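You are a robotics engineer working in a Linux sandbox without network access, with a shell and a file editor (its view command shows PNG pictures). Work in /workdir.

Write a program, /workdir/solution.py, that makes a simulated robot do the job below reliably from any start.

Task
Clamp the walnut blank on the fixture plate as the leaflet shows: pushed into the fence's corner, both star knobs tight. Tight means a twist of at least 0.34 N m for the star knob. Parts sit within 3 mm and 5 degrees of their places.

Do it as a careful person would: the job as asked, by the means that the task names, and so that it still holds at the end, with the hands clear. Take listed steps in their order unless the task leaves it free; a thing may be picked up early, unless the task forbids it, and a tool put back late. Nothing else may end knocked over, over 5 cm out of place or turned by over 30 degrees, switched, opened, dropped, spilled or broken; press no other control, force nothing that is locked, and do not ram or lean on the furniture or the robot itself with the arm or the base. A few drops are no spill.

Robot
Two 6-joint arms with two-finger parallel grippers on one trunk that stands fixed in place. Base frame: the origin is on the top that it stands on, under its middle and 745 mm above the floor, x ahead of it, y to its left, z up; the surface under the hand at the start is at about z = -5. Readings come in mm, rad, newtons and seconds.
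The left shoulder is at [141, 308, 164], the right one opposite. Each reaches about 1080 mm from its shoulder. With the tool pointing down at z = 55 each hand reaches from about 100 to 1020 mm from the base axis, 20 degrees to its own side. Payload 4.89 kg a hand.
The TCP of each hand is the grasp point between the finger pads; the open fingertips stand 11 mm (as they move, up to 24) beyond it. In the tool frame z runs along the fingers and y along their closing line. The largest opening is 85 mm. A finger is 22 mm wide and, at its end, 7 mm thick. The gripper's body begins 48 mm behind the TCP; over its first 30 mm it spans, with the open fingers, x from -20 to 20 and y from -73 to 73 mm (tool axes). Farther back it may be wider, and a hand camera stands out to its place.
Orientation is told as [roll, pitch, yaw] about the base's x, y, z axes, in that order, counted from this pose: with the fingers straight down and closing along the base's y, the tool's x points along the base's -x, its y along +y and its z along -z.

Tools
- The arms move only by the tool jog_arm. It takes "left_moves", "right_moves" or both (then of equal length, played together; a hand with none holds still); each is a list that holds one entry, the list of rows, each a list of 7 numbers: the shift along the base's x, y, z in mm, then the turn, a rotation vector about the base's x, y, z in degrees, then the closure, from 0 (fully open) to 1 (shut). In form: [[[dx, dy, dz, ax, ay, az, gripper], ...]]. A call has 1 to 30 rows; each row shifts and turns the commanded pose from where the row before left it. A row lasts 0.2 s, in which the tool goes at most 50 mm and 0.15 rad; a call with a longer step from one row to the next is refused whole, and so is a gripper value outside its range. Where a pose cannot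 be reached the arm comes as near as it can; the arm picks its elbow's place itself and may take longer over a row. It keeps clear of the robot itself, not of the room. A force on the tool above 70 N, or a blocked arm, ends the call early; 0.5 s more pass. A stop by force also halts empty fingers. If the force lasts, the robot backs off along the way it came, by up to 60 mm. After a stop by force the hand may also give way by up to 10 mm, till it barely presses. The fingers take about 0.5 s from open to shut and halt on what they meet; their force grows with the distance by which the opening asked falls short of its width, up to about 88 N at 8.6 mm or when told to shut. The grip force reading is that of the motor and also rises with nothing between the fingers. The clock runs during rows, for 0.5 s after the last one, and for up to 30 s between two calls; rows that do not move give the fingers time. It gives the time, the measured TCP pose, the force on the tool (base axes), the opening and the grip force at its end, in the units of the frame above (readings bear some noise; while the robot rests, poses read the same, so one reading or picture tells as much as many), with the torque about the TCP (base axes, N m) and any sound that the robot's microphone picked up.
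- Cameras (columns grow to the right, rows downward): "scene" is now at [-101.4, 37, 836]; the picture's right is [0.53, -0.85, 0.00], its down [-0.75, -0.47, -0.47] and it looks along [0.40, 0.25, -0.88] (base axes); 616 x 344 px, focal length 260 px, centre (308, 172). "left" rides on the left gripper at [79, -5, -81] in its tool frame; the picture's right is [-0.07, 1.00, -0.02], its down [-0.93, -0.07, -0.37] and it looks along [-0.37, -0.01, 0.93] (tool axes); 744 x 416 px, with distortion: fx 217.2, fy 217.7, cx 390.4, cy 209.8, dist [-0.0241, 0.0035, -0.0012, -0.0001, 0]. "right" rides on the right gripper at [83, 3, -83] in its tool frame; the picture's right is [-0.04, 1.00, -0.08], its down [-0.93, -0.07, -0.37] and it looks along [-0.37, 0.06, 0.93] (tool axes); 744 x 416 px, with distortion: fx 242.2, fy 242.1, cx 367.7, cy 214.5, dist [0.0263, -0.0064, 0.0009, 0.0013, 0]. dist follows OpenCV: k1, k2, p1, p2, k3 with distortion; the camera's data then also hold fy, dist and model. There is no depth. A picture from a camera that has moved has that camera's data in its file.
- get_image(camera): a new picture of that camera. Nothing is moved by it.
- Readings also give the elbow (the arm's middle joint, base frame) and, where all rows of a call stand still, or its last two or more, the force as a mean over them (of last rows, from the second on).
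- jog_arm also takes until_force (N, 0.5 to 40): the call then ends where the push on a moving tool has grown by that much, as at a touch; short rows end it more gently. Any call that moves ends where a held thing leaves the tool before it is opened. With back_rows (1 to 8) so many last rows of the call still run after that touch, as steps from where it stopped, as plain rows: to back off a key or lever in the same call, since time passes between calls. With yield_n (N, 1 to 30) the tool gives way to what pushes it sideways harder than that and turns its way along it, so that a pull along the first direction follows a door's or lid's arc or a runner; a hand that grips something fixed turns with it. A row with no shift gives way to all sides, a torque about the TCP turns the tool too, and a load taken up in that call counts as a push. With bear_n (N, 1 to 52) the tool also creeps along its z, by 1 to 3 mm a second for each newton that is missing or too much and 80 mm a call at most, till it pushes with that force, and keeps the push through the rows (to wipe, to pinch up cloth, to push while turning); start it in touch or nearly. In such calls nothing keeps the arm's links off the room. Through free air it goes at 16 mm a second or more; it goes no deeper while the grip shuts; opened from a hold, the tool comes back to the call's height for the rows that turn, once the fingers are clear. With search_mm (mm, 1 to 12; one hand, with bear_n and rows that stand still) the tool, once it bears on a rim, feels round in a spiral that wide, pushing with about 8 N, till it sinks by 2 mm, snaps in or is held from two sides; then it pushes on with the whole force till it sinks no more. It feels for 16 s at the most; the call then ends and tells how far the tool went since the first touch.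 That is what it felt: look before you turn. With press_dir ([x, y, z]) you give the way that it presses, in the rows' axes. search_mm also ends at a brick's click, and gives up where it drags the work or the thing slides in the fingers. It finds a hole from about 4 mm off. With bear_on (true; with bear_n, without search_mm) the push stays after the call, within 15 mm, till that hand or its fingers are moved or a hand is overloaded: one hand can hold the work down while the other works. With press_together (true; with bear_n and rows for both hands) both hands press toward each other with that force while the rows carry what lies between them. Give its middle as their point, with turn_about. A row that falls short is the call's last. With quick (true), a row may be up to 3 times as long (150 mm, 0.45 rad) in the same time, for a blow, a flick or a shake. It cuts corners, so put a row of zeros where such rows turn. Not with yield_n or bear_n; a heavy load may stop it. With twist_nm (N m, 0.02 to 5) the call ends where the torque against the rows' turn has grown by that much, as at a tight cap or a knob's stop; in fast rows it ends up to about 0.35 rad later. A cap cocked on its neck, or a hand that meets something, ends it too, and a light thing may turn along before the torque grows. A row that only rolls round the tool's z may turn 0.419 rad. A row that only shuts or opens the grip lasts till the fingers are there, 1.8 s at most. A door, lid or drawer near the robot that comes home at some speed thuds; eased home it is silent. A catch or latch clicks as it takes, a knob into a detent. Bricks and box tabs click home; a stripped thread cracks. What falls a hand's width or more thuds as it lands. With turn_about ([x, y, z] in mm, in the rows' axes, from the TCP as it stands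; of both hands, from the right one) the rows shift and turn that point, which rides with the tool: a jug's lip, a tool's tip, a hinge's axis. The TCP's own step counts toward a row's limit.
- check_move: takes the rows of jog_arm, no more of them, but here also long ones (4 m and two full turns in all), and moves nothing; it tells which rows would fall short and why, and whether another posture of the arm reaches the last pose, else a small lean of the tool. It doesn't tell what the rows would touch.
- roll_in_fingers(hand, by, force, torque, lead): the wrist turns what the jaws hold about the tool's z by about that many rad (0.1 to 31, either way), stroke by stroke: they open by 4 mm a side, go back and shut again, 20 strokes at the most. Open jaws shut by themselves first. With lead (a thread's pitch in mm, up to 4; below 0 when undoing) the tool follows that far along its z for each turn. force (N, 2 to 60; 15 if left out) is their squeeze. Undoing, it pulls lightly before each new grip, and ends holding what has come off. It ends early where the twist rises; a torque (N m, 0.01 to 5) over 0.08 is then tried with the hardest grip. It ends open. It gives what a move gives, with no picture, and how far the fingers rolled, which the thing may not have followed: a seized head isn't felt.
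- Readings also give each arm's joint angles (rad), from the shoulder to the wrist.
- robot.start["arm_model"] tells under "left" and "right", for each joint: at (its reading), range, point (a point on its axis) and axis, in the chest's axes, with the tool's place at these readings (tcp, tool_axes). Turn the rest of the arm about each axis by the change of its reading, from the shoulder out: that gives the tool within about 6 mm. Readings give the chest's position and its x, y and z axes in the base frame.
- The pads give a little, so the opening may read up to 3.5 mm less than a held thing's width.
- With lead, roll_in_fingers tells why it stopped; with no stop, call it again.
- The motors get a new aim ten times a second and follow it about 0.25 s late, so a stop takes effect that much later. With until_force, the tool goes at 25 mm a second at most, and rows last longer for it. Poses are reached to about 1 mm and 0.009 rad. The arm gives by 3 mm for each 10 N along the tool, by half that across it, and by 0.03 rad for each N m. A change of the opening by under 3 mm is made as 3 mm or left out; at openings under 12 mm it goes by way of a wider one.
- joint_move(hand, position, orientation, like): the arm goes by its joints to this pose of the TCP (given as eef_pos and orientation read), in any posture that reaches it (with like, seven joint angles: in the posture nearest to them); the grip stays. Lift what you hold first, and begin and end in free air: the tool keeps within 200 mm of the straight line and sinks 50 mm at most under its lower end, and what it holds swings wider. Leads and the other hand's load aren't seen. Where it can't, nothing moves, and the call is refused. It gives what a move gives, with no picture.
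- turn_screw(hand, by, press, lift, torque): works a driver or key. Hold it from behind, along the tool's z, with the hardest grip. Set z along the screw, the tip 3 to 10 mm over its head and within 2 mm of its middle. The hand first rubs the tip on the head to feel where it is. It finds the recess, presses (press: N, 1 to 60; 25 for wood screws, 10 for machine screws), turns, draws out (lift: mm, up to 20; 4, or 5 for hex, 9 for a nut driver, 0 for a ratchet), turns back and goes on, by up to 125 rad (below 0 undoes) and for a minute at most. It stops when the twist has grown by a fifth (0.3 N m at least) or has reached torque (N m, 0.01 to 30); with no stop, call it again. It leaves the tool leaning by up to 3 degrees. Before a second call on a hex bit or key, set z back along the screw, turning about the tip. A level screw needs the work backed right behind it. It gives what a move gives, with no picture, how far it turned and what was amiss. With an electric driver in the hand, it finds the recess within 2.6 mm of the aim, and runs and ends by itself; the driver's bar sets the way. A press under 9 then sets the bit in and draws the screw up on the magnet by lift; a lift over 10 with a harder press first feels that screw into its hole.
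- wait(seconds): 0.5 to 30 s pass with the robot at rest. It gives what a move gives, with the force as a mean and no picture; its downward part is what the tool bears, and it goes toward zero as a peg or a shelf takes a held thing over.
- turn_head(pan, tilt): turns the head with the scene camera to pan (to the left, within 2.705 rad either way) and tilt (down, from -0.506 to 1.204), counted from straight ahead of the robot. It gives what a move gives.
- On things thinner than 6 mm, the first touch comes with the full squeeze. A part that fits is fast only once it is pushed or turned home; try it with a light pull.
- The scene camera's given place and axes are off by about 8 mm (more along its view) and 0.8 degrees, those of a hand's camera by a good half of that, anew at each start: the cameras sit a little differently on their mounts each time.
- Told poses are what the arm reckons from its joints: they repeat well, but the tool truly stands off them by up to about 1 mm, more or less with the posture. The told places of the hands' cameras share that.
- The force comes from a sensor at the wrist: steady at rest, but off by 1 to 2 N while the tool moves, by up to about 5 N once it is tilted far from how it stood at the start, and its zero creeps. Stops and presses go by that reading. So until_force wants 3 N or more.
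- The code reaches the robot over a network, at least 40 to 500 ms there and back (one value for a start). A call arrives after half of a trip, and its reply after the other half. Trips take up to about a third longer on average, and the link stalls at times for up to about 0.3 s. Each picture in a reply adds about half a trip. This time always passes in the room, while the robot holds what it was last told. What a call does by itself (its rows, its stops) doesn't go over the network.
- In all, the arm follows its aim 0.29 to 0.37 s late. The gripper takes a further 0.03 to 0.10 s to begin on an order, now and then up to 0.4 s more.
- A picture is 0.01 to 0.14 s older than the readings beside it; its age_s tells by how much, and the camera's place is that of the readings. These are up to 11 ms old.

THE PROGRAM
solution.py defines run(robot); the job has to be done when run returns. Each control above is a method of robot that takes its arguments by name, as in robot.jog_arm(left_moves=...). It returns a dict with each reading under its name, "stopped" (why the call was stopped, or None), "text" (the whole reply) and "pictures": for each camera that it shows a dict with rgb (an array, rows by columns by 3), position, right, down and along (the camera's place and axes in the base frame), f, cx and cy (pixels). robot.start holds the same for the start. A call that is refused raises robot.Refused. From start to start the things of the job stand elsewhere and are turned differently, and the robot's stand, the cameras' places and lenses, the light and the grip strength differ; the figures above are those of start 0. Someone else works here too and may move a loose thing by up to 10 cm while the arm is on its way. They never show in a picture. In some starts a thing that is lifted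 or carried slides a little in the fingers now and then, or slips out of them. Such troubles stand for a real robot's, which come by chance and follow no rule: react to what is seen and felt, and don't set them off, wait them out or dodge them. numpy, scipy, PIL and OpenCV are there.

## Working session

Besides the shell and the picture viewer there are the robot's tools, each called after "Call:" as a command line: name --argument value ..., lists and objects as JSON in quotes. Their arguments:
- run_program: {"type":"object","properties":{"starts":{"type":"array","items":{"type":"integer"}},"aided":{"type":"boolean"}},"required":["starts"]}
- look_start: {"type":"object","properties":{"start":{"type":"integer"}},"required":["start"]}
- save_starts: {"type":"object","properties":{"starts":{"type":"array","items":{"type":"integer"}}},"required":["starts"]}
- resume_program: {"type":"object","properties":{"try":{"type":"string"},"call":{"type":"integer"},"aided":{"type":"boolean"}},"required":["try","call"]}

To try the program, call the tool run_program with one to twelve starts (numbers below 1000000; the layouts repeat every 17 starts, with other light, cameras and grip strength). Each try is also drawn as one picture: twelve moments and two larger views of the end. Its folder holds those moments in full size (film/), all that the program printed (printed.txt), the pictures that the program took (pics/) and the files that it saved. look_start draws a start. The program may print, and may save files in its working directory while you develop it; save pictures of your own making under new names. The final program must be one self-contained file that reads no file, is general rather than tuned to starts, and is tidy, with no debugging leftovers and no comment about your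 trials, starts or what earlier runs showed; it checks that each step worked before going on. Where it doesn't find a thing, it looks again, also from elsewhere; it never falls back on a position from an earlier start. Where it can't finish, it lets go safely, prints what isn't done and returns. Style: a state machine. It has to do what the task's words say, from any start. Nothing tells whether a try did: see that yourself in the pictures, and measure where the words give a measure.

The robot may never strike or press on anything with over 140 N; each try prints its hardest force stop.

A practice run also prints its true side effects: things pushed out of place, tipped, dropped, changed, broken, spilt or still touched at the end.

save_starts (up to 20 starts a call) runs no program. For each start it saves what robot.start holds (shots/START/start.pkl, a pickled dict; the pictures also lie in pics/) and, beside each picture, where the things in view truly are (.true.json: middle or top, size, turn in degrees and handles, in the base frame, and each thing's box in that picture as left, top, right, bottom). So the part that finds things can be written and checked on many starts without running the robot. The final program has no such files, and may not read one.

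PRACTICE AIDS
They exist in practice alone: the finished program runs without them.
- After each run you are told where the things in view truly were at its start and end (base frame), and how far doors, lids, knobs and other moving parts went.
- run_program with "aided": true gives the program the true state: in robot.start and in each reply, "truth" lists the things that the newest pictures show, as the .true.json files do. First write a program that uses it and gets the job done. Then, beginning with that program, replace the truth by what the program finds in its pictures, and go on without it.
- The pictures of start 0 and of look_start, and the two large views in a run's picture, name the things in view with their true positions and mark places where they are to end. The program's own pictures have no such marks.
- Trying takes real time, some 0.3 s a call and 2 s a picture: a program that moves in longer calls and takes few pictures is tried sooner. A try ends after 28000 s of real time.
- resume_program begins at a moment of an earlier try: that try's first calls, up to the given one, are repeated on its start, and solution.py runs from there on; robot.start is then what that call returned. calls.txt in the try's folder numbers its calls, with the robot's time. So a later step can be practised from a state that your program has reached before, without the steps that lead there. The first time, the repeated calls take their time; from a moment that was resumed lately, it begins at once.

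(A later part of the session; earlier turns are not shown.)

```bash
cd /workdir && ls && wc -l src/*.py
```

```text
__pycache__
build
dev.py
pics
py
runs
shots
solution.py
src
start0
tmp
   139 src/a_head.py
   152 src/b_shapes.py
   219 src/c_vision.py
    66 src/d_find.py
   120 src/d_parts.py
    89 src/e_arm.py
   201 src/e_bench.py
   266 src/f_motion.py
   222 src/g_plan.py
   134 src/g_scout.py
   533 src/h_job.py
  2141 total
```

```bash
cd /workdir && cat src/a_head.py src/b_shapes.py
```

```text
"""Clamp the walnut blank on the fixture plate, in the order of the leaflet.

Lengths are in mm and angles in rad. A pose is a 4 x 4 matrix, in the base frame unless its name says otherwise.
"""
import contextlib
import copy
import itertools
import math
from dataclasses import dataclass
from enum import Enum, auto
from functools import cached_property, lru_cache
from operator import attrgetter, itemgetter

import cv2
import numpy as np
from scipy.sparse.csgraph import dijkstra
from scipy.spatial.distance import cdist
from scipy.spatial.transform import Rotation

X, Y, Z = np.eye(3)
DEG = math.pi / 180


# ---------------------------------------------------------------- geometry

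def turn(vector):
    """The rotation matrix of a rotation vector."""
    return cv2.Rodrigues(np.array(vector, float))[0]


def turn_vector(rotation):
    return Rotation.from_matrix(rotation).as_rotvec()


def turn_between(first, second):
    """The rotation vector that takes one direction into another."""
    axis = np.cross(first, second)
    return unit(axis) * math.atan2(length(axis), first @ second)


def pose(position=(0, 0, 0), rotation=None):
    result = np.eye(4)
    result[:3, 3] = position
    if rotation is not None:
        result[:3, :3] = rotation
    return result


def inverse(frame):
    return pose(-frame[:3, 3] @ frame[:3, :3], frame[:3, :3].T)


def carry(frame, points):
    return np.asarray(points, float) @ frame[:3, :3].T + frame[:3, 3]


def shifted(frame, shift):
    return pose(frame[:3, 3] + shift, frame[:3, :3])


def nudged(frame, step):
    """The frame shifted by step[:3] and turned about its own origin by step[3:6], in its parent's axes."""
    return pose(frame[:3, 3] + step[:3], turn(step[3:6]) @ frame[:3, :3])


def way_between(frame, other):
    """The step by which one pose is nudged into another."""
    return np.concatenate([other[:3, 3] - frame[:3, 3], turn_vector(other[:3, :3] @ frame[:3, :3].T)])


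def apart(frame, other):
    """The distance and the angle between two poses."""
    way = way_between(frame, other)
    return length(way[:3]), length(way[3:])


def spin(angle, centre=(0, 0, 0), axis=Z):
    """The motion that turns about an axis through a centre."""
    rotation = turn(axis * angle)
    return pose(centre - rotation @ centre, rotation)


def heading(frame):
    return math.atan2(frame[1, 0], frame[0, 0])


def wrap(angle, period=2 * math.pi):
    return (angle + period / 2) % period - period / 2


def length(vector):
    return float(np.linalg.norm(vector))


def unit(vector):
    return vector / np.maximum(np.linalg.norm(vector, axis=-1, keepdims=True), 1e-9)


def circle(radius, z, x=0.0, y=0.0, count=24):
    angles = np.arange(count) * 2 * math.pi / count
    return np.column_stack([x + radius * np.cos(angles), y + radius * np.sin(angles), np.full(count, z)])


def lathe(profile, x=0.0, y=0.0, count=24):
    return np.vstack([circle(radius, z, x, y, count) for radius, z in profile])


def prism(outline, low, high):
    return np.array([(x, y, z) for z in (low, high) for x, y in outline], float)


def box(xs, ys, zs):
    return np.array(list(itertools.product(xs, ys, zs)), float)


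def level_grid(xs, ys, z):
    return np.stack([*np.meshgrid(xs, ys, indexing="ij"), np.full((len(xs), len(ys)), float(z))], axis=-1)


def solve(residuals, spread, start=None, rounds=3, soft=0.5):
    """Robust least squares for unknowns that are expected within `spread` of zero; a spread of 0 fixes one."""
    spread = np.asarray(spread, float)
    free = np.flatnonzero(spread)
    value = np.zeros(len(spread)) if start is None else np.array(start, float)
    for _ in range(rounds):
        now = residuals(value)
        slope = np.empty((len(now), len(free)))
        for column, index in enumerate(free):
            probe = value.copy()
            probe[index] += 1e-3 * spread[index]
            slope[:, column] = (residuals(probe) - now) / 1e-3
        step = np.zeros(len(free))
        for _ in range(4):
            weighted = slope.T / (1 + ((now + slope @ step) / soft) ** 2) / (2 * soft) ** 2
            step = -np.linalg.solve(weighted @ slope + np.eye(len(free)), weighted @ now + value[free] / spread[free])
        value[free] += step * spread[free]
    return value


# ---------------------------------------------------------------- shapes

# A tint weighs the logs of red, green and blue so that their sum is higher inside an outline than outside.
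RED, BLUE, YELLOW, BROWN = (1.0, -0.8, -0.4), (-0.7, -0.4, 1.1), (0.6, 0.5, -1.1), (1.1, -0.4, -0.75)
BLACK, DARK, BRIGHT, ANY_TINT = (-0.8, -0.45, 0.35), (-0.33, -0.33, -0.33), (0.33, 0.33, 0.33), (0.0, 0.0, 0.0)


class Shape:
    """A union of convex pieces, with rims: circles that show as an edge from the side where they run anticlockwise."""

    def __init__(self, pieces, tint=ANY_TINT, rims=()):
        groups = list(pieces) + [rim for rim, _ in rims]
        self.corners = np.vstack(groups).astype(float)
        indices = np.split(np.arange(len(self.corners)), np.cumsum([len(group) for group in groups])[:-1])
        self.pieces = indices[:len(pieces)]
        self.rims = [(index, rim_tint) for index, (_, rim_tint) in zip(indices[len(pieces):], rims)]
        self.tint = tint

    def scaled(self, scale):
        other = copy.copy(self)
        other.corners = self.corners * scale
        return other

    def untinted(self):
        other = copy.copy(self)
        other.tint = ANY_TINT
        return other

    @property
    def middle(self):
        return (self.corners.min(axis=0) + self.corners.max(axis=0)) / 2

    @property
    def radius(self):
        return float(np.linalg.norm(self.corners - self.middle, axis=1).max())

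    def resting(self, rotation, spot):
        """The pose in which the shape, turned so, has its middle above the spot and rests at the spot's height."""
        x, y, _ = rotation @ self.middle
        return pose(np.subtract(spot, (x, y, (self.corners @ rotation[2]).min())), rotation)

    def placed(self, frame):
        return [(frame, self.corners[piece]) for piece in self.pieces]


class Solids:
    """Boxes and upright cylinders, each the bound of a convex piece in that piece's frame."""

    def __init__(self, framed_pieces):
        lows, highs = (np.array([bound(piece, axis=0) for _, piece in framed_pieces]) for bound in (np.min, np.max))
        self.axes = np.hstack([frame[:3, :3] for frame, _ in framed_pieces])
        self.middles = (lows + highs) / 2 + [frame[:3, 3] @ frame[:3, :3] for frame, _ in framed_pieces]
        halves = (highs - lows) / 2
        self.radii = halves[:, :2].min(axis=1) * [len(piece) >= 24 for _, piece in framed_pieces]
        self.halves = halves - np.outer(self.radii, (1, 1, 0))

    def room(self, balls):
        """How far the balls keep from each solid."""
        beyond = np.abs((balls[:, :3] @ self.axes).reshape(len(balls), -1, 3) - self.middles) - self.halves
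        beyond = np.maximum(beyond, 0)
        aside = np.maximum(np.sqrt(beyond[..., 0] ** 2 + beyond[..., 1] ** 2) - self.radii, 0)
        return (np.sqrt(aside ** 2 + beyond[..., 2] ** 2) - balls[:, 3:]).min(axis=0)

    def hide(self, points, eye):
        """Which points lie in a solid or behind one, seen from the eye."""
        local = (points @ self.axes).reshape(-1, *self.middles.shape) - self.middles
        heading_for = (eye @ self.axes).reshape(-1, 3) - self.middles - local + 1e-9
        halves = self.halves + np.outer(self.radii, (1, 1, 0)) - 0.8
        crossings = (-halves - local) / heading_for, (halves - local) / heading_for
        enter, leave = np.minimum(*crossings).max(axis=2), np.maximum(*crossings).min(axis=2)
        return (np.maximum(enter, 0) < np.minimum(leave, 1)).any(axis=1)


# The kit at a hole pitch of 40. The plate's frame lies in the middle of its top, with x toward the fence.
PLATE_SIZE, HOLE_DEPTH, STUD_HEIGHT, THREAD_PITCH = np.array([180.0, 260.0, 20.0]), 14.6, 41.1, 1.25
HOLES = list(itertools.product(range(-60, 61, 40), range(-100, 101, 40)))
PIN_HOLES, STUDS, POST_HOLES = [(60, 100), (60, -60)], [(-20, 60), (-20, -60)], [(-60, 60), (-60, -60)]
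PLAIN_HOLES = [hole for hole in HOLES if hole not in PIN_HOLES + STUDS + POST_HOLES]
PLATE_MARKS = Shape([], rims=[(circle(6.1, 0, *hole), DARK) for hole in PLAIN_HOLES]
                    + [(circle(11, 0, *hole), YELLOW) for hole in PIN_HOLES]
                    + [(circle(11, 0, *hole), BLUE) for hole in POST_HOLES])
PLATE_RINGS = Shape([circle(12.5, 0, *hole) for hole in PIN_HOLES + POST_HOLES])
LEAFLET = Shape([np.array([(-91.6, -199.5, 6), (-91.6, 199.5, 6), (51.6, 199.5, 252), (51.6, -199.5, 252)])], BRIGHT)
RACK = Shape([box((-8, 8), (-75, 75), (0, 8))])
BLOCK = Shape([box((-52.5, 52.5), (-52.5, 52.5), (0, 19))],
              rims=[(circle(6.3, 19, x, y), DARK) for x in (-28, 28) for y in (-28, 28)])


def bore(radius, height, x=0.0, y=0.0):
    """The two rims of a hole through a flat part."""
    return [(circle(radius, height, x, y), ANY_TINT), (circle(radius, 0, x, y)[::-1], ANY_TINT)]


def star(radius, x=0.0, y=0.0, count=24):
    return lathe([(radius - 1, 14), (radius, 16), (radius, 22.7), (radius - 1.4, 24.7)], x, y, count)


SHAPES = {
    "pin": Shape([lathe([(4.65, 0), (5.8, 1.15), (5.8, 40.85), (4.65, 42)])], YELLOW),
    "fence": Shape([box((-14, 176), (-14, 14), (0, 12)), box((-14, 14), (-57.8, 0), (0, 12))], YELLOW,
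                   bore(6.1, 12) + bore(6.1, 12, 160)),
    "blank": Shape([box((-85, 85), (-28, 28), (0, 18))], BROWN),
    "post": Shape([lathe([(4.6, 0), (5.6, 1), (5.6, 14)]), lathe([(10.75, 13.4), (10.75, 31)]),
                   lathe([(3.8, 30), (3.8, 42.8), (2.8, 43.8)])], BLUE),
    "arm": Shape([prism([(-41.7, -11.9), (26.4, -11.9), (41.7, -6.7), (41.7, 6.7), (26.4, 11.9), (-41.7, 11.9)], 0, 10)],
                 RED, bore(4.4, 10, 10) + bore(4.4, 10, -30)),
    "washer": Shape([lathe([(12, 0), (12, 5)])], ANY_TINT, bore(4.45, 5)),
    "knob": Shape([lathe([(9, 0), (9, 24)]), star(20)] + [star(9.1, x, y, 12) for x, y, _ in circle(17.85, 0, count=5)],
                  BLACK, [(circle(7.8, 24.8), DARK)])}

# The ways that a part can rest, as a turn in degrees, each with the yaws to try against the long way of its patch.
EITHER_WAY = (-8, 0, 8, 172, 180, 188)
RESTS = {"pin": {(0, 0, 0): [0], (0, 90, 0): [0]},
         "fence": {(0, 0, 0): EITHER_WAY},
         "blank": {(0, 0, 0): (-4, 0, 4)},
         "post": {(0, 0, 0): [0], (0, 90, 0): (0, 180)},
         "arm": {(0, 0, 0): (0, 180)},
         "washer": {(0, 0, 0): [0]},
         "knob": {(0, 0, 0): range(0, 72, 18), (0, -41, 0): range(0, 360, 45)}}


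def along_thread(frame, axis, angle):
    """The pose after a turn on an upright thread through a point."""
    return shifted(spin(angle, axis) @ frame, Z * THREAD_PITCH * angle / (2 * math.pi))


def finger_tip(gap):
    """How far the fingertips stand beyond the TCP at this gap."""
    return math.sqrt(57.5 ** 2 - (gap / 2 - 5.6) ** 2) - 33


def pad_pieces(gap):
    tip = finger_tip(gap)
    return [box((-11, 11), (side * gap / 2, side * (gap / 2 + 7)), (tip - 37.5, tip)) for side in (1, -1)]


def hand_pieces(gap):
    """The gripper as convex pieces in the tool frame."""
    tip, inner = finger_tip(gap), gap / 2
    knuckle_z = -68 - 0.23 * gap
    finger = [
        np.vstack([box((-7.5, 7.5), (inner + 5, inner + 13), (tip - 20, tip - 7)),
                   box((-8, 8), (inner + 2, inner + 15), (tip - 50, tip - 36))]),
        np.vstack([box((-14, 14), (inner + 1, inner + 14), (tip - 50, tip - 39)),
                   box((-20, 20), (0.6 * inner + 3, 0.6 * inner + 17), (0.6 * tip - 60, 0.6 * tip - 53)),
                   box((-20, 20), (7, 20), (-84, -76))]),
        np.vstack([box((-14, 14), (inner + 8, inner + 32), (tip - 56, tip - 45)),
                   box((-14, 14), (25, 62 + 0.1 * gap), (knuckle_z - 8, knuckle_z + 5))])]
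    return (pad_pieces(gap) + [piece * (1, side, 1) for piece in finger for side in (1, -1)]
            + [lathe([(39, -150), (39, -85), (30, -64)], count=12)])
```

```bash
cd /workdir && cat src/c_vision.py src/d_find.py src/d_parts.py
```

```text
# ---------------------------------------------------------------- pictures and contour fitting

class Mount:
    """How a camera truly sits, against the place that the robot tells for it."""

    def __init__(self):
        self.error = np.eye(4)
        self.calibrated = False


class View:
    """One picture with its camera, the robot's body as balls, and for a hand's camera the tool's pose and gap."""

    def __init__(self, picture, mount, tool=None, gap=None, body=()):
        self.raw = np.ascontiguousarray(picture["rgb"], np.uint8)
        self.height, self.width = self.raw.shape[:2]
        axes = np.column_stack([picture["right"], picture["down"], picture["along"]])
        self.told = pose(picture["position"], Rotation.from_matrix(axes).as_matrix())
        self.focal = np.array([picture["f"], picture.get("fy", picture["f"])], float)
        self.centre = np.array([picture["cx"], picture["cy"]], float) - 0.5
        self.distortion = np.array(picture.get("dist", np.zeros(5)), float)
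        self.mount, self.tool, self.gap, self.body = mount, tool, gap, body

    @property
    def eye(self):
        return self.told @ self.mount.error

    @cached_property
    def logs(self):
        return np.log(cv2.GaussianBlur(self.raw.astype(np.float32), (0, 0), 0.7) + 8)

    def flat(self, points, eye=None):
        """Points on the undistorted image plane at unit distance."""
        eye = self.eye if eye is None else eye
        local = (points - eye[:3, 3]) @ eye[:3, :3]
        return np.clip(local[..., :2] / np.maximum(local[..., 2:], 1e-3), -30, 30)

    def pixels(self, flat):
        k1, k2, p1, p2, k3 = self.distortion
        x, y = flat[..., 0], flat[..., 1]
        square = x * x + y * y
        fade = np.minimum(1, 4.5 / np.maximum(square, 1e-9))
        near = square * fade
        radial = 1 + near * (k1 + near * (k2 + near * k3))
        bent = np.stack([x * radial + fade * (2 * p1 * x * y + p2 * (square + 2 * x * x)),
                         y * radial + fade * (p1 * (square + 2 * y * y) + 2 * p2 * x * y)], axis=-1)
        return bent * self.focal + self.centre

    def project(self, points, eye=None):
        return self.pixels(self.flat(np.asarray(points, float), eye))

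    def rays(self, pixels):
        flat = (np.asarray(pixels, float) - self.centre) / self.focal
        for _ in range(8):
            flat = flat + (pixels - self.pixels(flat)) / self.focal
        return unit(np.concatenate([flat, np.ones_like(flat[..., :1])], axis=-1)) @ self.eye[:3, :3].T

    def remoteness(self, point):
        """A point's distance, made larger toward the picture's border."""
        sight = point - self.eye[:3, 3]
        return length(sight) / max(unit(sight) @ self.eye[:3, 2], 0.01) ** 2

    def on_level(self, pixels, z):
        """Where the rays of these pixels meet the level z."""
        rays, origin = self.rays(pixels), self.eye[:3, 3]
        return origin + rays * (z - origin[2]) / np.minimum(rays[..., 2:], -0.02)

    @cached_property
    def open_area(self):
        """The pixels that the robot doesn't cover."""
        covered = np.zeros((self.height, self.width), np.uint8)
        if self.tool is not None:
            self.paint(covered, Shape(hand_pieces(self.gap)), self.tool)
            margin = 5 if self.mount.calibrated else 25
            covered = cv2.dilate(covered, np.ones((margin, margin), np.uint8))
        eye = self.eye
        for *centre, radius in self.body:
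            sight = centre - eye[:3, 3]
            if sight @ eye[:3, 2] > radius:
                self.paint(covered, Shape([circle(0.85 * radius, 0, count=10)]), pose(centre, turn(turn_between(Z, sight))))
        covered[:2] = covered[-2:] = covered[:, :2] = covered[:, -2:] = 1
        return covered == 0

    def without(self, shape, frame):
        """This view with the pixels of a shape left out."""
        covered, other = np.zeros((self.height, self.width), np.uint8), copy.copy(self)
        self.paint(covered, shape, frame)
        other.open_area = self.open_area & (covered == 0)
        return other

    def paint(self, image, shape, frame, origin=(0, 0)):
        corners = np.round((self.project(carry(frame, shape.corners)) - origin) * 8).astype(np.int32)
        for piece in shape.pieces:
            cv2.fillConvexPoly(image, cv2.convexHull(corners[piece]), 1, shift=3)

    def lookup(self, image, pixels):
        column = np.clip(np.round(pixels[..., 0]).astype(int), 0, self.width - 1)
        row = np.clip(np.round(pixels[..., 1]).astype(int), 0, self.height - 1)
        return image[row, column]

    def shows(self, points):
        return self.lookup(self.open_area, self.project(points))

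    def resample(self, points):
        """The logs of the colours at a grid of points, and which of the points are in sight."""
        pixels = self.project(points)
        logs = cv2.remap(self.logs, pixels.astype(np.float32), None, cv2.INTER_LINEAR,
                         borderMode=cv2.BORDER_REPLICATE)
        return logs, self.lookup(self.open_area, pixels)


def hull_order(flat):
    return cv2.convexHull(flat.astype(np.float32), returnPoints=False)[:, 0]


def depth_inside(points, polygon):
    """How far points lie inside a convex, counter-clockwise polygon; negative outside."""
    along = unit(np.roll(polygon, -1, axis=0) - polygon)
    inward = np.column_stack([-along[:, 1], along[:, 0]])
    return (points @ inward.T - np.sum(polygon * inward, axis=1)).min(axis=1)


class Contour:
    """Points along the outline of a shape in one view, each with the picture's edge that lies nearest."""

    def __init__(self, view, shape, corners, reach, solids=None, spacing=1.5):
        self.view = view
        flat = view.flat(corners) * view.focal[0]
        eye = view.eye[:3, 3]
        hulls = [piece[hull_order(flat[piece])] for piece in shape.pieces]
        loops = [(hull, shape.tint, True) for hull in hulls]
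        for rim, tint in shape.rims:
            a, b, c = corners[rim[[0, len(rim) // 3, 2 * len(rim) // 3]]]
            if unit(np.cross(b - a, c - a)) @ unit(eye - a) > 0.25:
                loops.append((rim[::-1], tint, False))
        first = np.concatenate([loop for loop, _, _ in loops] + [[]]).astype(int)
        second = np.concatenate([np.roll(loop, -1) for loop, _, _ in loops] + [[]]).astype(int)
        owner = np.repeat(np.arange(len(loops)), [len(loop) for loop, _, _ in loops]).astype(int)
        sides = np.linalg.norm(flat[second] - flat[first], axis=1)
        ends = np.cumsum(sides)
        marks = np.arange(spacing / 2, sides.sum(), max(spacing, sides.sum() / 900))
        side = np.minimum(np.searchsorted(ends, marks), len(sides) - 1)
        first, second, owner = first[side], second[side], owner[side]
        share = (1 - (ends[side] - marks) / sides[side])[:, None]
        points = flat[first] * (1 - share) + flat[second] * share
        along = unit(flat[second] - flat[first])
        outward = np.column_stack([along[:, 1], -along[:, 0]])
        pixels = view.pixels(points / view.focal[0])
        keep = view.lookup(view.open_area, pixels)
        outer = np.array([is_outer for _, _, is_outer in loops], bool)[owner]
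        for hull in hulls if len(hulls) > 1 else []:
            keep &= ~outer | (depth_inside(points + 0.7 * outward, flat[hull]) < 0)
        places = corners[first] * (1 - share) + corners[second] * share
        if solids is not None:
            keep &= ~solids.hide(places, eye)
        self.tolerance = 0.5 + 0.5 * view.focal[0] / np.maximum((places[keep] - eye) @ view.eye[:3, 2], 50)
        along = unit(view.pixels((points + along) / view.focal[0]) - pixels)[keep]
        self.first, self.second, self.share, self.outer = first[keep], second[keep], share[keep], outer[keep]
        self.normals = np.column_stack([along[:, 1], -along[:, 0]])
        self.pixels = pixels[keep]
        self.offsets, self.found = np.zeros(keep.sum()), np.zeros(keep.sum(), bool)
        if keep.any():
            self._find_edges(np.array([tint for _, tint, _ in loops])[owner[keep]], along, reach)
        self.edges = self.pixels + self.normals * self.offsets[:, None]

    def _find_edges(self, tints, along, reach):
        steps = np.arange(-math.ceil(reach) - 2, math.ceil(reach) + 2.1, 0.5)
        grid = self.pixels[:, None] + self.normals[:, None] * steps[:, None]
        low = np.maximum(grid.min(axis=(0, 1)).astype(int) - 5, 0)
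        high = grid.max(axis=(0, 1)).astype(int) + 6
        patch = cv2.GaussianBlur(self.view.raw[low[1]:high[1], low[0]:high[0]].astype(np.float32), (0, 0), 0.6)
        profile = sum(cv2.remap(patch, (grid - low + along[:, None] * aside).astype(np.float32), None,
                                cv2.INTER_CUBIC, borderMode=cv2.BORDER_REPLICATE) for aside in (-0.7, 0, 0.7)) / 3
        profile = np.maximum(profile, 0)
        slope = np.linalg.norm(profile[:, 5:-1] + profile[:, 4:-2] - profile[:, 2:-4] - profile[:, 1:-5], axis=2) / 3
        logs = np.log(profile + 8)
        change = logs[:, 1:-7] - logs[:, 7:-1]
        contrast = np.where(tints.any(axis=1)[:, None], np.einsum("nsc,nc->ns", change, tints),
                            np.linalg.norm(change, axis=2))
        before, here, after = slope[:, :-2], slope[:, 1:-1], slope[:, 2:]
        steps = steps[4:-4]
        sharp = here / (profile[:, 4:-4].mean(axis=2) + 25)
        merit = np.sqrt(sharp) * np.clip(contrast, 0, 0.6) * np.exp(-(steps / reach) ** 2)
        merit *= (here >= before) & (here > after) & (contrast > 0.07) & (sharp > 0.03) & (np.abs(steps) <= reach)
        best = np.arange(len(merit)), merit.argmax(axis=1)
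        bend = np.minimum(before[best] - 2 * here[best] + after[best], -1e-6)
        self.found = merit[best] > 0
        self.offsets = (steps[best[1]] + 0.25 * (before[best] - after[best]) / bend) * self.found

    def misses(self, corners, eye=None):
        """How many pixels the outline with these corners lies off each edge that was found."""
        points = corners[self.first] * (1 - self.share) + corners[self.second] * self.share
        return np.sum((self.view.project(points, eye) - self.edges) * self.normals, axis=1)[self.found]

    @property
    def hits(self):
        return self.found & (np.abs(self.offsets) < self.tolerance)


def fit(views, shape, place, spread, reaches=(5, 3, 2), solids=None, start=None):
    """Fit the unknowns of place(unknowns, view) -> corners to the views' edges.

    Returns the unknowns and the share of the outline that lies on an edge.
    """
    value = np.zeros(len(spread)) if start is None else start
    for reach in reaches:
        contours = [Contour(view, shape, place(value, view), reach, solids) for view in views]
        value = solve(lambda trial: np.concatenate([c.misses(place(trial, c.view)) for c in contours]),
                      spread, value, rounds=1, soft=max(0.35, reach / 5))
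    hits = np.concatenate([Contour(view, shape, place(value, view), 2, solids).hits for view in views])
    return value, hits.sum() / (len(hits) + 10)


def fit_pose(views, shape, frame, spread, reaches=(5, 3, 2), solids=None):
    step, support = fit(views, shape, lambda trial, _: carry(nudged(frame, trial), shape.corners),
                        spread, reaches, solids)
    return nudged(frame, step), support


# ---------------------------------------------------------------- finding the plate

def spots(image, size):
    """How much an image stands out from its surroundings, in spots of about this size."""
    return cv2.GaussianBlur(image, (0, 0), 0.3 * size) - cv2.GaussianBlur(image, (0, 0), 0.9 * size)


def peaks(image, floor, size, most):
    """The indices of the highest local maxima."""
    found = np.argwhere((image > floor) & (image == cv2.dilate(image, np.ones((size, size), np.uint8))))
    return found[np.argsort(-image[tuple(found.T)])[:most]]


def find_plate(view):
    """The plate's pose and the kit's scale from one view, or None. Any two dark spots may be the pins' holes."""
    cell, top = 2.0, 14.0
    grid = level_grid(np.arange(0, 700, cell), np.arange(-650, 850, cell), top)
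    logs, seen = view.resample(grid)
    dark, yellow, blue = (spots(logs @ np.float32(tint), size / cell) * seen
                          for tint, size in ((DARK, 10), (YELLOW, 18), (BLUE, 18)))
    holes = peaks(dark, 0.06, 7, 250) @ (1, 1j)
    first, second = (np.ravel(side) for side in np.meshgrid(holes, holes))
    twist = (first - second) / (complex(*PIN_HOLES[0]) - complex(*PIN_HOLES[1]))
    likely = np.abs(np.abs(twist) * cell - 0.96) < 0.12
    first, twist = first[likely], twist[likely]
    middle = first - twist * complex(*PIN_HOLES[0])

    def evidence(image, places, enough):
        at = middle[:, None] + twist[:, None] * (np.array(places) @ (1, 1j))
        rows, columns = (np.clip(np.round(part).astype(int), 0, size - 1)
                         for part, size in zip((at.real, at.imag), image.shape))
        return np.clip(image[rows, columns] / enough, 0, 1).mean(axis=1)

    merit = 2 * evidence(dark, PLAIN_HOLES, 0.12) + evidence(yellow, PIN_HOLES, 0.1) + evidence(blue, POST_HOLES, 0.1)
    if not np.any(merit > 2.9):
        return None
    best = merit.argmax()
    scale = abs(twist[best]) * cell
    plate = pose(grid[0, 0] + cell * np.array([middle[best].real, middle[best].imag, 0]), turn(Z * np.angle(twist[best])))
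    step, support = fit([view], PLATE_MARKS, lambda trial, _: carry(nudged(plate, trial), PLATE_MARKS.corners * (scale + trial[6])),
                        [5, 5, 0, 0.01, 0.01, 0.04, 0.03], (3, 2, 2))
    return (nudged(plate, step), scale + step[6]) if support > 0.5 else None


def sight_plate(view, plate, scale, solids=None):
    """The edges of the plate's marks in a view whose camera may be some way off, or None."""
    marks = PLATE_MARKS.scaled(scale)
    seen, support = max((fit_pose([view], marks, shifted(plate, (dx, dy, 0)), [10, 10, 10, 0.02, 0.02, 0.03],
                                  (6, 4, 3, 2, 2), solids) for dx in (-8, 0, 8) for dy in (-8, 0, 8)),
                        key=lambda result: result[1])
    contour = Contour(view, marks, carry(seen, marks.corners), 2, solids)
    return contour if support > 0.6 and contour.hits.sum() > 60 else None


def calibrate(contours, plate, scale, plate_spread):
    """The error of a camera's mount, the plate's pose and the kit's scale that agree best with these sightings."""
    def misses(trial):
        corners = carry(nudged(plate, trial[6:12]), PLATE_MARKS.corners * (scale + trial[12]))
        return np.concatenate([contour.misses(corners, nudged(contour.view.told, play) @ nudged(np.eye(4), trial[:6]))
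                               for contour, play in zip(contours, trial[13:].reshape(-1, 6))])

    spread = [4, 4, 8, 0.01, 0.01, 0.01] + plate_spread + [0.4, 0.4, 0.4, 0.001, 0.001, 0.001] * len(contours)
    found = solve(misses, spread, rounds=5, soft=0.4)
    return nudged(np.eye(4), found[:6]), nudged(plate, found[6:12]), scale + found[12]


# ---------------------------------------------------------------- finding loose parts

ON_ITS_SUPPORT = [8, 8, 0, 0, 0, 0.2]


def patches(view, tint):
    """The pixels of each region that stands out from its surroundings in this tint."""
    image = view.logs @ np.float32(tint)
    levels = np.arange(np.percentile(image[view.open_area], 25), image.max(), 0.07)[::-1]
    cores = []
    for level in levels:
        count, labels, stats, _ = cv2.connectedComponentsWithStats(((image > level) & view.open_area).astype(np.uint8))
        known = {labels[pixel]: (area, told) for pixel, area, told in sorted(cores, key=lambda core: core[1])}
        cores = []
        for label in 1 + np.flatnonzero((stats[1:, 4] >= 16) & (stats[1:, 4] < 40000)):
            left, top, width, height, area = stats[label]
            pixels = np.argwhere(labels[top:top + height, left:left + width] == label) + (top, left)
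            before, told = known.get(label, (0, 0))
            steady = area - before < 0.25 * area + 2 * math.sqrt(area)
            if steady and area > 1.4 * told:
                told = area
                yield pixels[:, ::-1]
            cores.append((tuple(pixels[0]), area, told))


def overlap(view, shape, frame, pixels):
    """Slide a pose along its level onto a patch. Returns the share of overlap with the patch, and the pose."""
    margin = np.ptp(pixels, axis=0).max() // 2 + 6
    low = np.maximum(pixels.min(axis=0) - margin, 0)
    high = pixels.max(axis=0) + margin
    in_sight = view.open_area[low[1]:high[1], low[0]:high[0]]
    for settled in (False, True):
        cover = np.zeros(in_sight.shape, np.uint8)
        view.paint(cover, shape, frame, low)
        moments = cv2.moments(cover & in_sight, True)
        if not 0.45 < moments["m00"] / len(pixels) < 2.2:
            return 0.0, frame
        if settled:
            shared = int(cover[pixels[:, 1] - low[1], pixels[:, 0] - low[0]].sum())
            return shared / (moments["m00"] + len(pixels) - shared), frame
        centres = [low + np.array([moments["m10"], moments["m01"]]) / moments["m00"], pixels.mean(axis=0)]
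        frame = shifted(frame, np.diff(view.on_level(np.array(centres), carry(frame, shape.middle)[2]), axis=0)[0])


def guesses(view, kind, shape, height_at):
    """Rough poses of parts of this kind in a view, best first, each with its overlap."""
    found = []
    size = np.sort(np.ptp(shape.corners, axis=0))
    for pixels in patches(view, shape.tint):
        centre = pixels.mean(axis=0)
        spot = view.on_level(centre, height_at(view.on_level(centre, 15)) + size[0] / 2)
        sight = spot - view.eye[:3, 3]
        area = len(pixels) * (unit(sight) @ view.eye[:3, 2]) ** 3 * (length(sight) / view.focal[0]) ** 2
        if unit(sight)[2] > -0.45 or not 0.6 * size[0] * size[1] < area < 1.8 * size[1] * size[2]:
            continue
        spot[2] = height_at(spot)
        (xx, xy), (_, yy) = np.cov(view.on_level(pixels[::1 + len(pixels) // 200], spot[2])[:, :2].T)
        long_way = math.atan2(2 * xy, xx - yy) / 2
        for rest, yaws in RESTS[kind].items():
            frames = [shape.resting(turn(Z * (long_way + yaw * DEG)) @ turn(np.multiply(rest, DEG)), spot) for yaw in yaws]
            if overlap(view, shape, frames[0], pixels)[0] > 0.3:
                found.append(max((overlap(view, shape, frame, pixels) for frame in frames), key=itemgetter(0)))
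    return sorted((guess for guess in found if guess[0] > 0.55), key=itemgetter(0), reverse=True)


def edge_field(views, grid):
    """The views' edges on a grid of points, as vectors at twice an edge's angle. Near, steep views count most."""
    total, weights = np.zeros(grid.shape[:2], complex), 1e-12
    for view in views:
        logs, seen = view.resample(grid)
        along, across = np.gradient(logs, axis=(0, 1))
        edges = ((along + 1j * across) ** 2).sum(axis=2)
        sight = view.eye[:3, 3] - grid
        weight = seen * (sight[..., 2] / (sight ** 2).sum(axis=2)) ** 2
        total += weight * edges / (np.abs(edges) + 0.06 ** 2)
        weights = weights + weight
    return np.dstack([total.real / weights, total.imag / weights]).astype(np.float32)


def outline_template(shape, rotation, cell):
    """The outline of a turned shape from above, in the form of an edge field."""
    corners = ((shape.corners - shape.middle) @ rotation.T)[:, :2] / cell
    half = np.ceil(np.abs(corners).max(axis=0)).astype(int) + 3
    cover = np.zeros(4 * (2 * half + 1), np.float32)
    for piece in shape.pieces:
        cv2.fillConvexPoly(cover, cv2.convexHull(np.int32(4 * (corners[piece] + half) + 2)[:, ::-1].copy()), 1)
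    along, across = np.gradient(cv2.resize(cover, None, fx=0.25, fy=0.25, interpolation=cv2.INTER_AREA))
    edges = (along + 1j * across) ** 2
    return np.dstack([edges.real, edges.imag]) / np.abs(edges).sum()


def outline_guesses(views, shape, area, rotations):
    """Rough poses of a shape that rests on the area, a grid of points, best first; rotations are in the grid's axes."""
    cell = length(area[1, 0] - area[0, 0])
    axes = turn(turn_between(X, area[1, 0] - area[0, 0]))
    field = edge_field(views, area + 0.85 * np.ptp(shape.corners @ rotations[0][2]) * Z)
    merits = []
    for rotation in rotations:
        template = outline_template(shape, rotation, cell)
        padded = np.pad(field, [(size // 2, size // 2) for size in template.shape[:2]] + [(0, 0)])
        merits.append(cv2.matchTemplate(padded, template, cv2.TM_CCORR))
    best, which = np.max(merits, axis=0), np.argmax(merits, axis=0)
    return [shape.resting(axes @ rotations[which[at]], area[at]) for at in map(tuple, peaks(best, 0.15, 9, 8))]


def fit_leaning(views, shape, frame, solids):
    """The best pose near this one of a part that may lean on something, found by random hops, and its support."""
    chance, centre = np.random.default_rng(0), pose(shape.middle)
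    corners, best = carry(inverse(centre), shape.corners), (frame @ centre, 0.0)
    tilt = min(0.4, 18 / shape.radius)
    spread = np.array([5, 5, 7, tilt, tilt, tilt])
    for hop in range(30):
        start = nudged(best[0], chance.normal(size=6) * spread * (hop % 3) / 2)
        step, support = fit(views, shape, lambda trial, _: carry(nudged(start, trial), corners),
                            spread, (12, 8, 5, 3, 2, 2), solids)
        best = max(best, (nudged(start, step), support), key=itemgetter(1))
    return best[0] @ inverse(centre), best[1]
```

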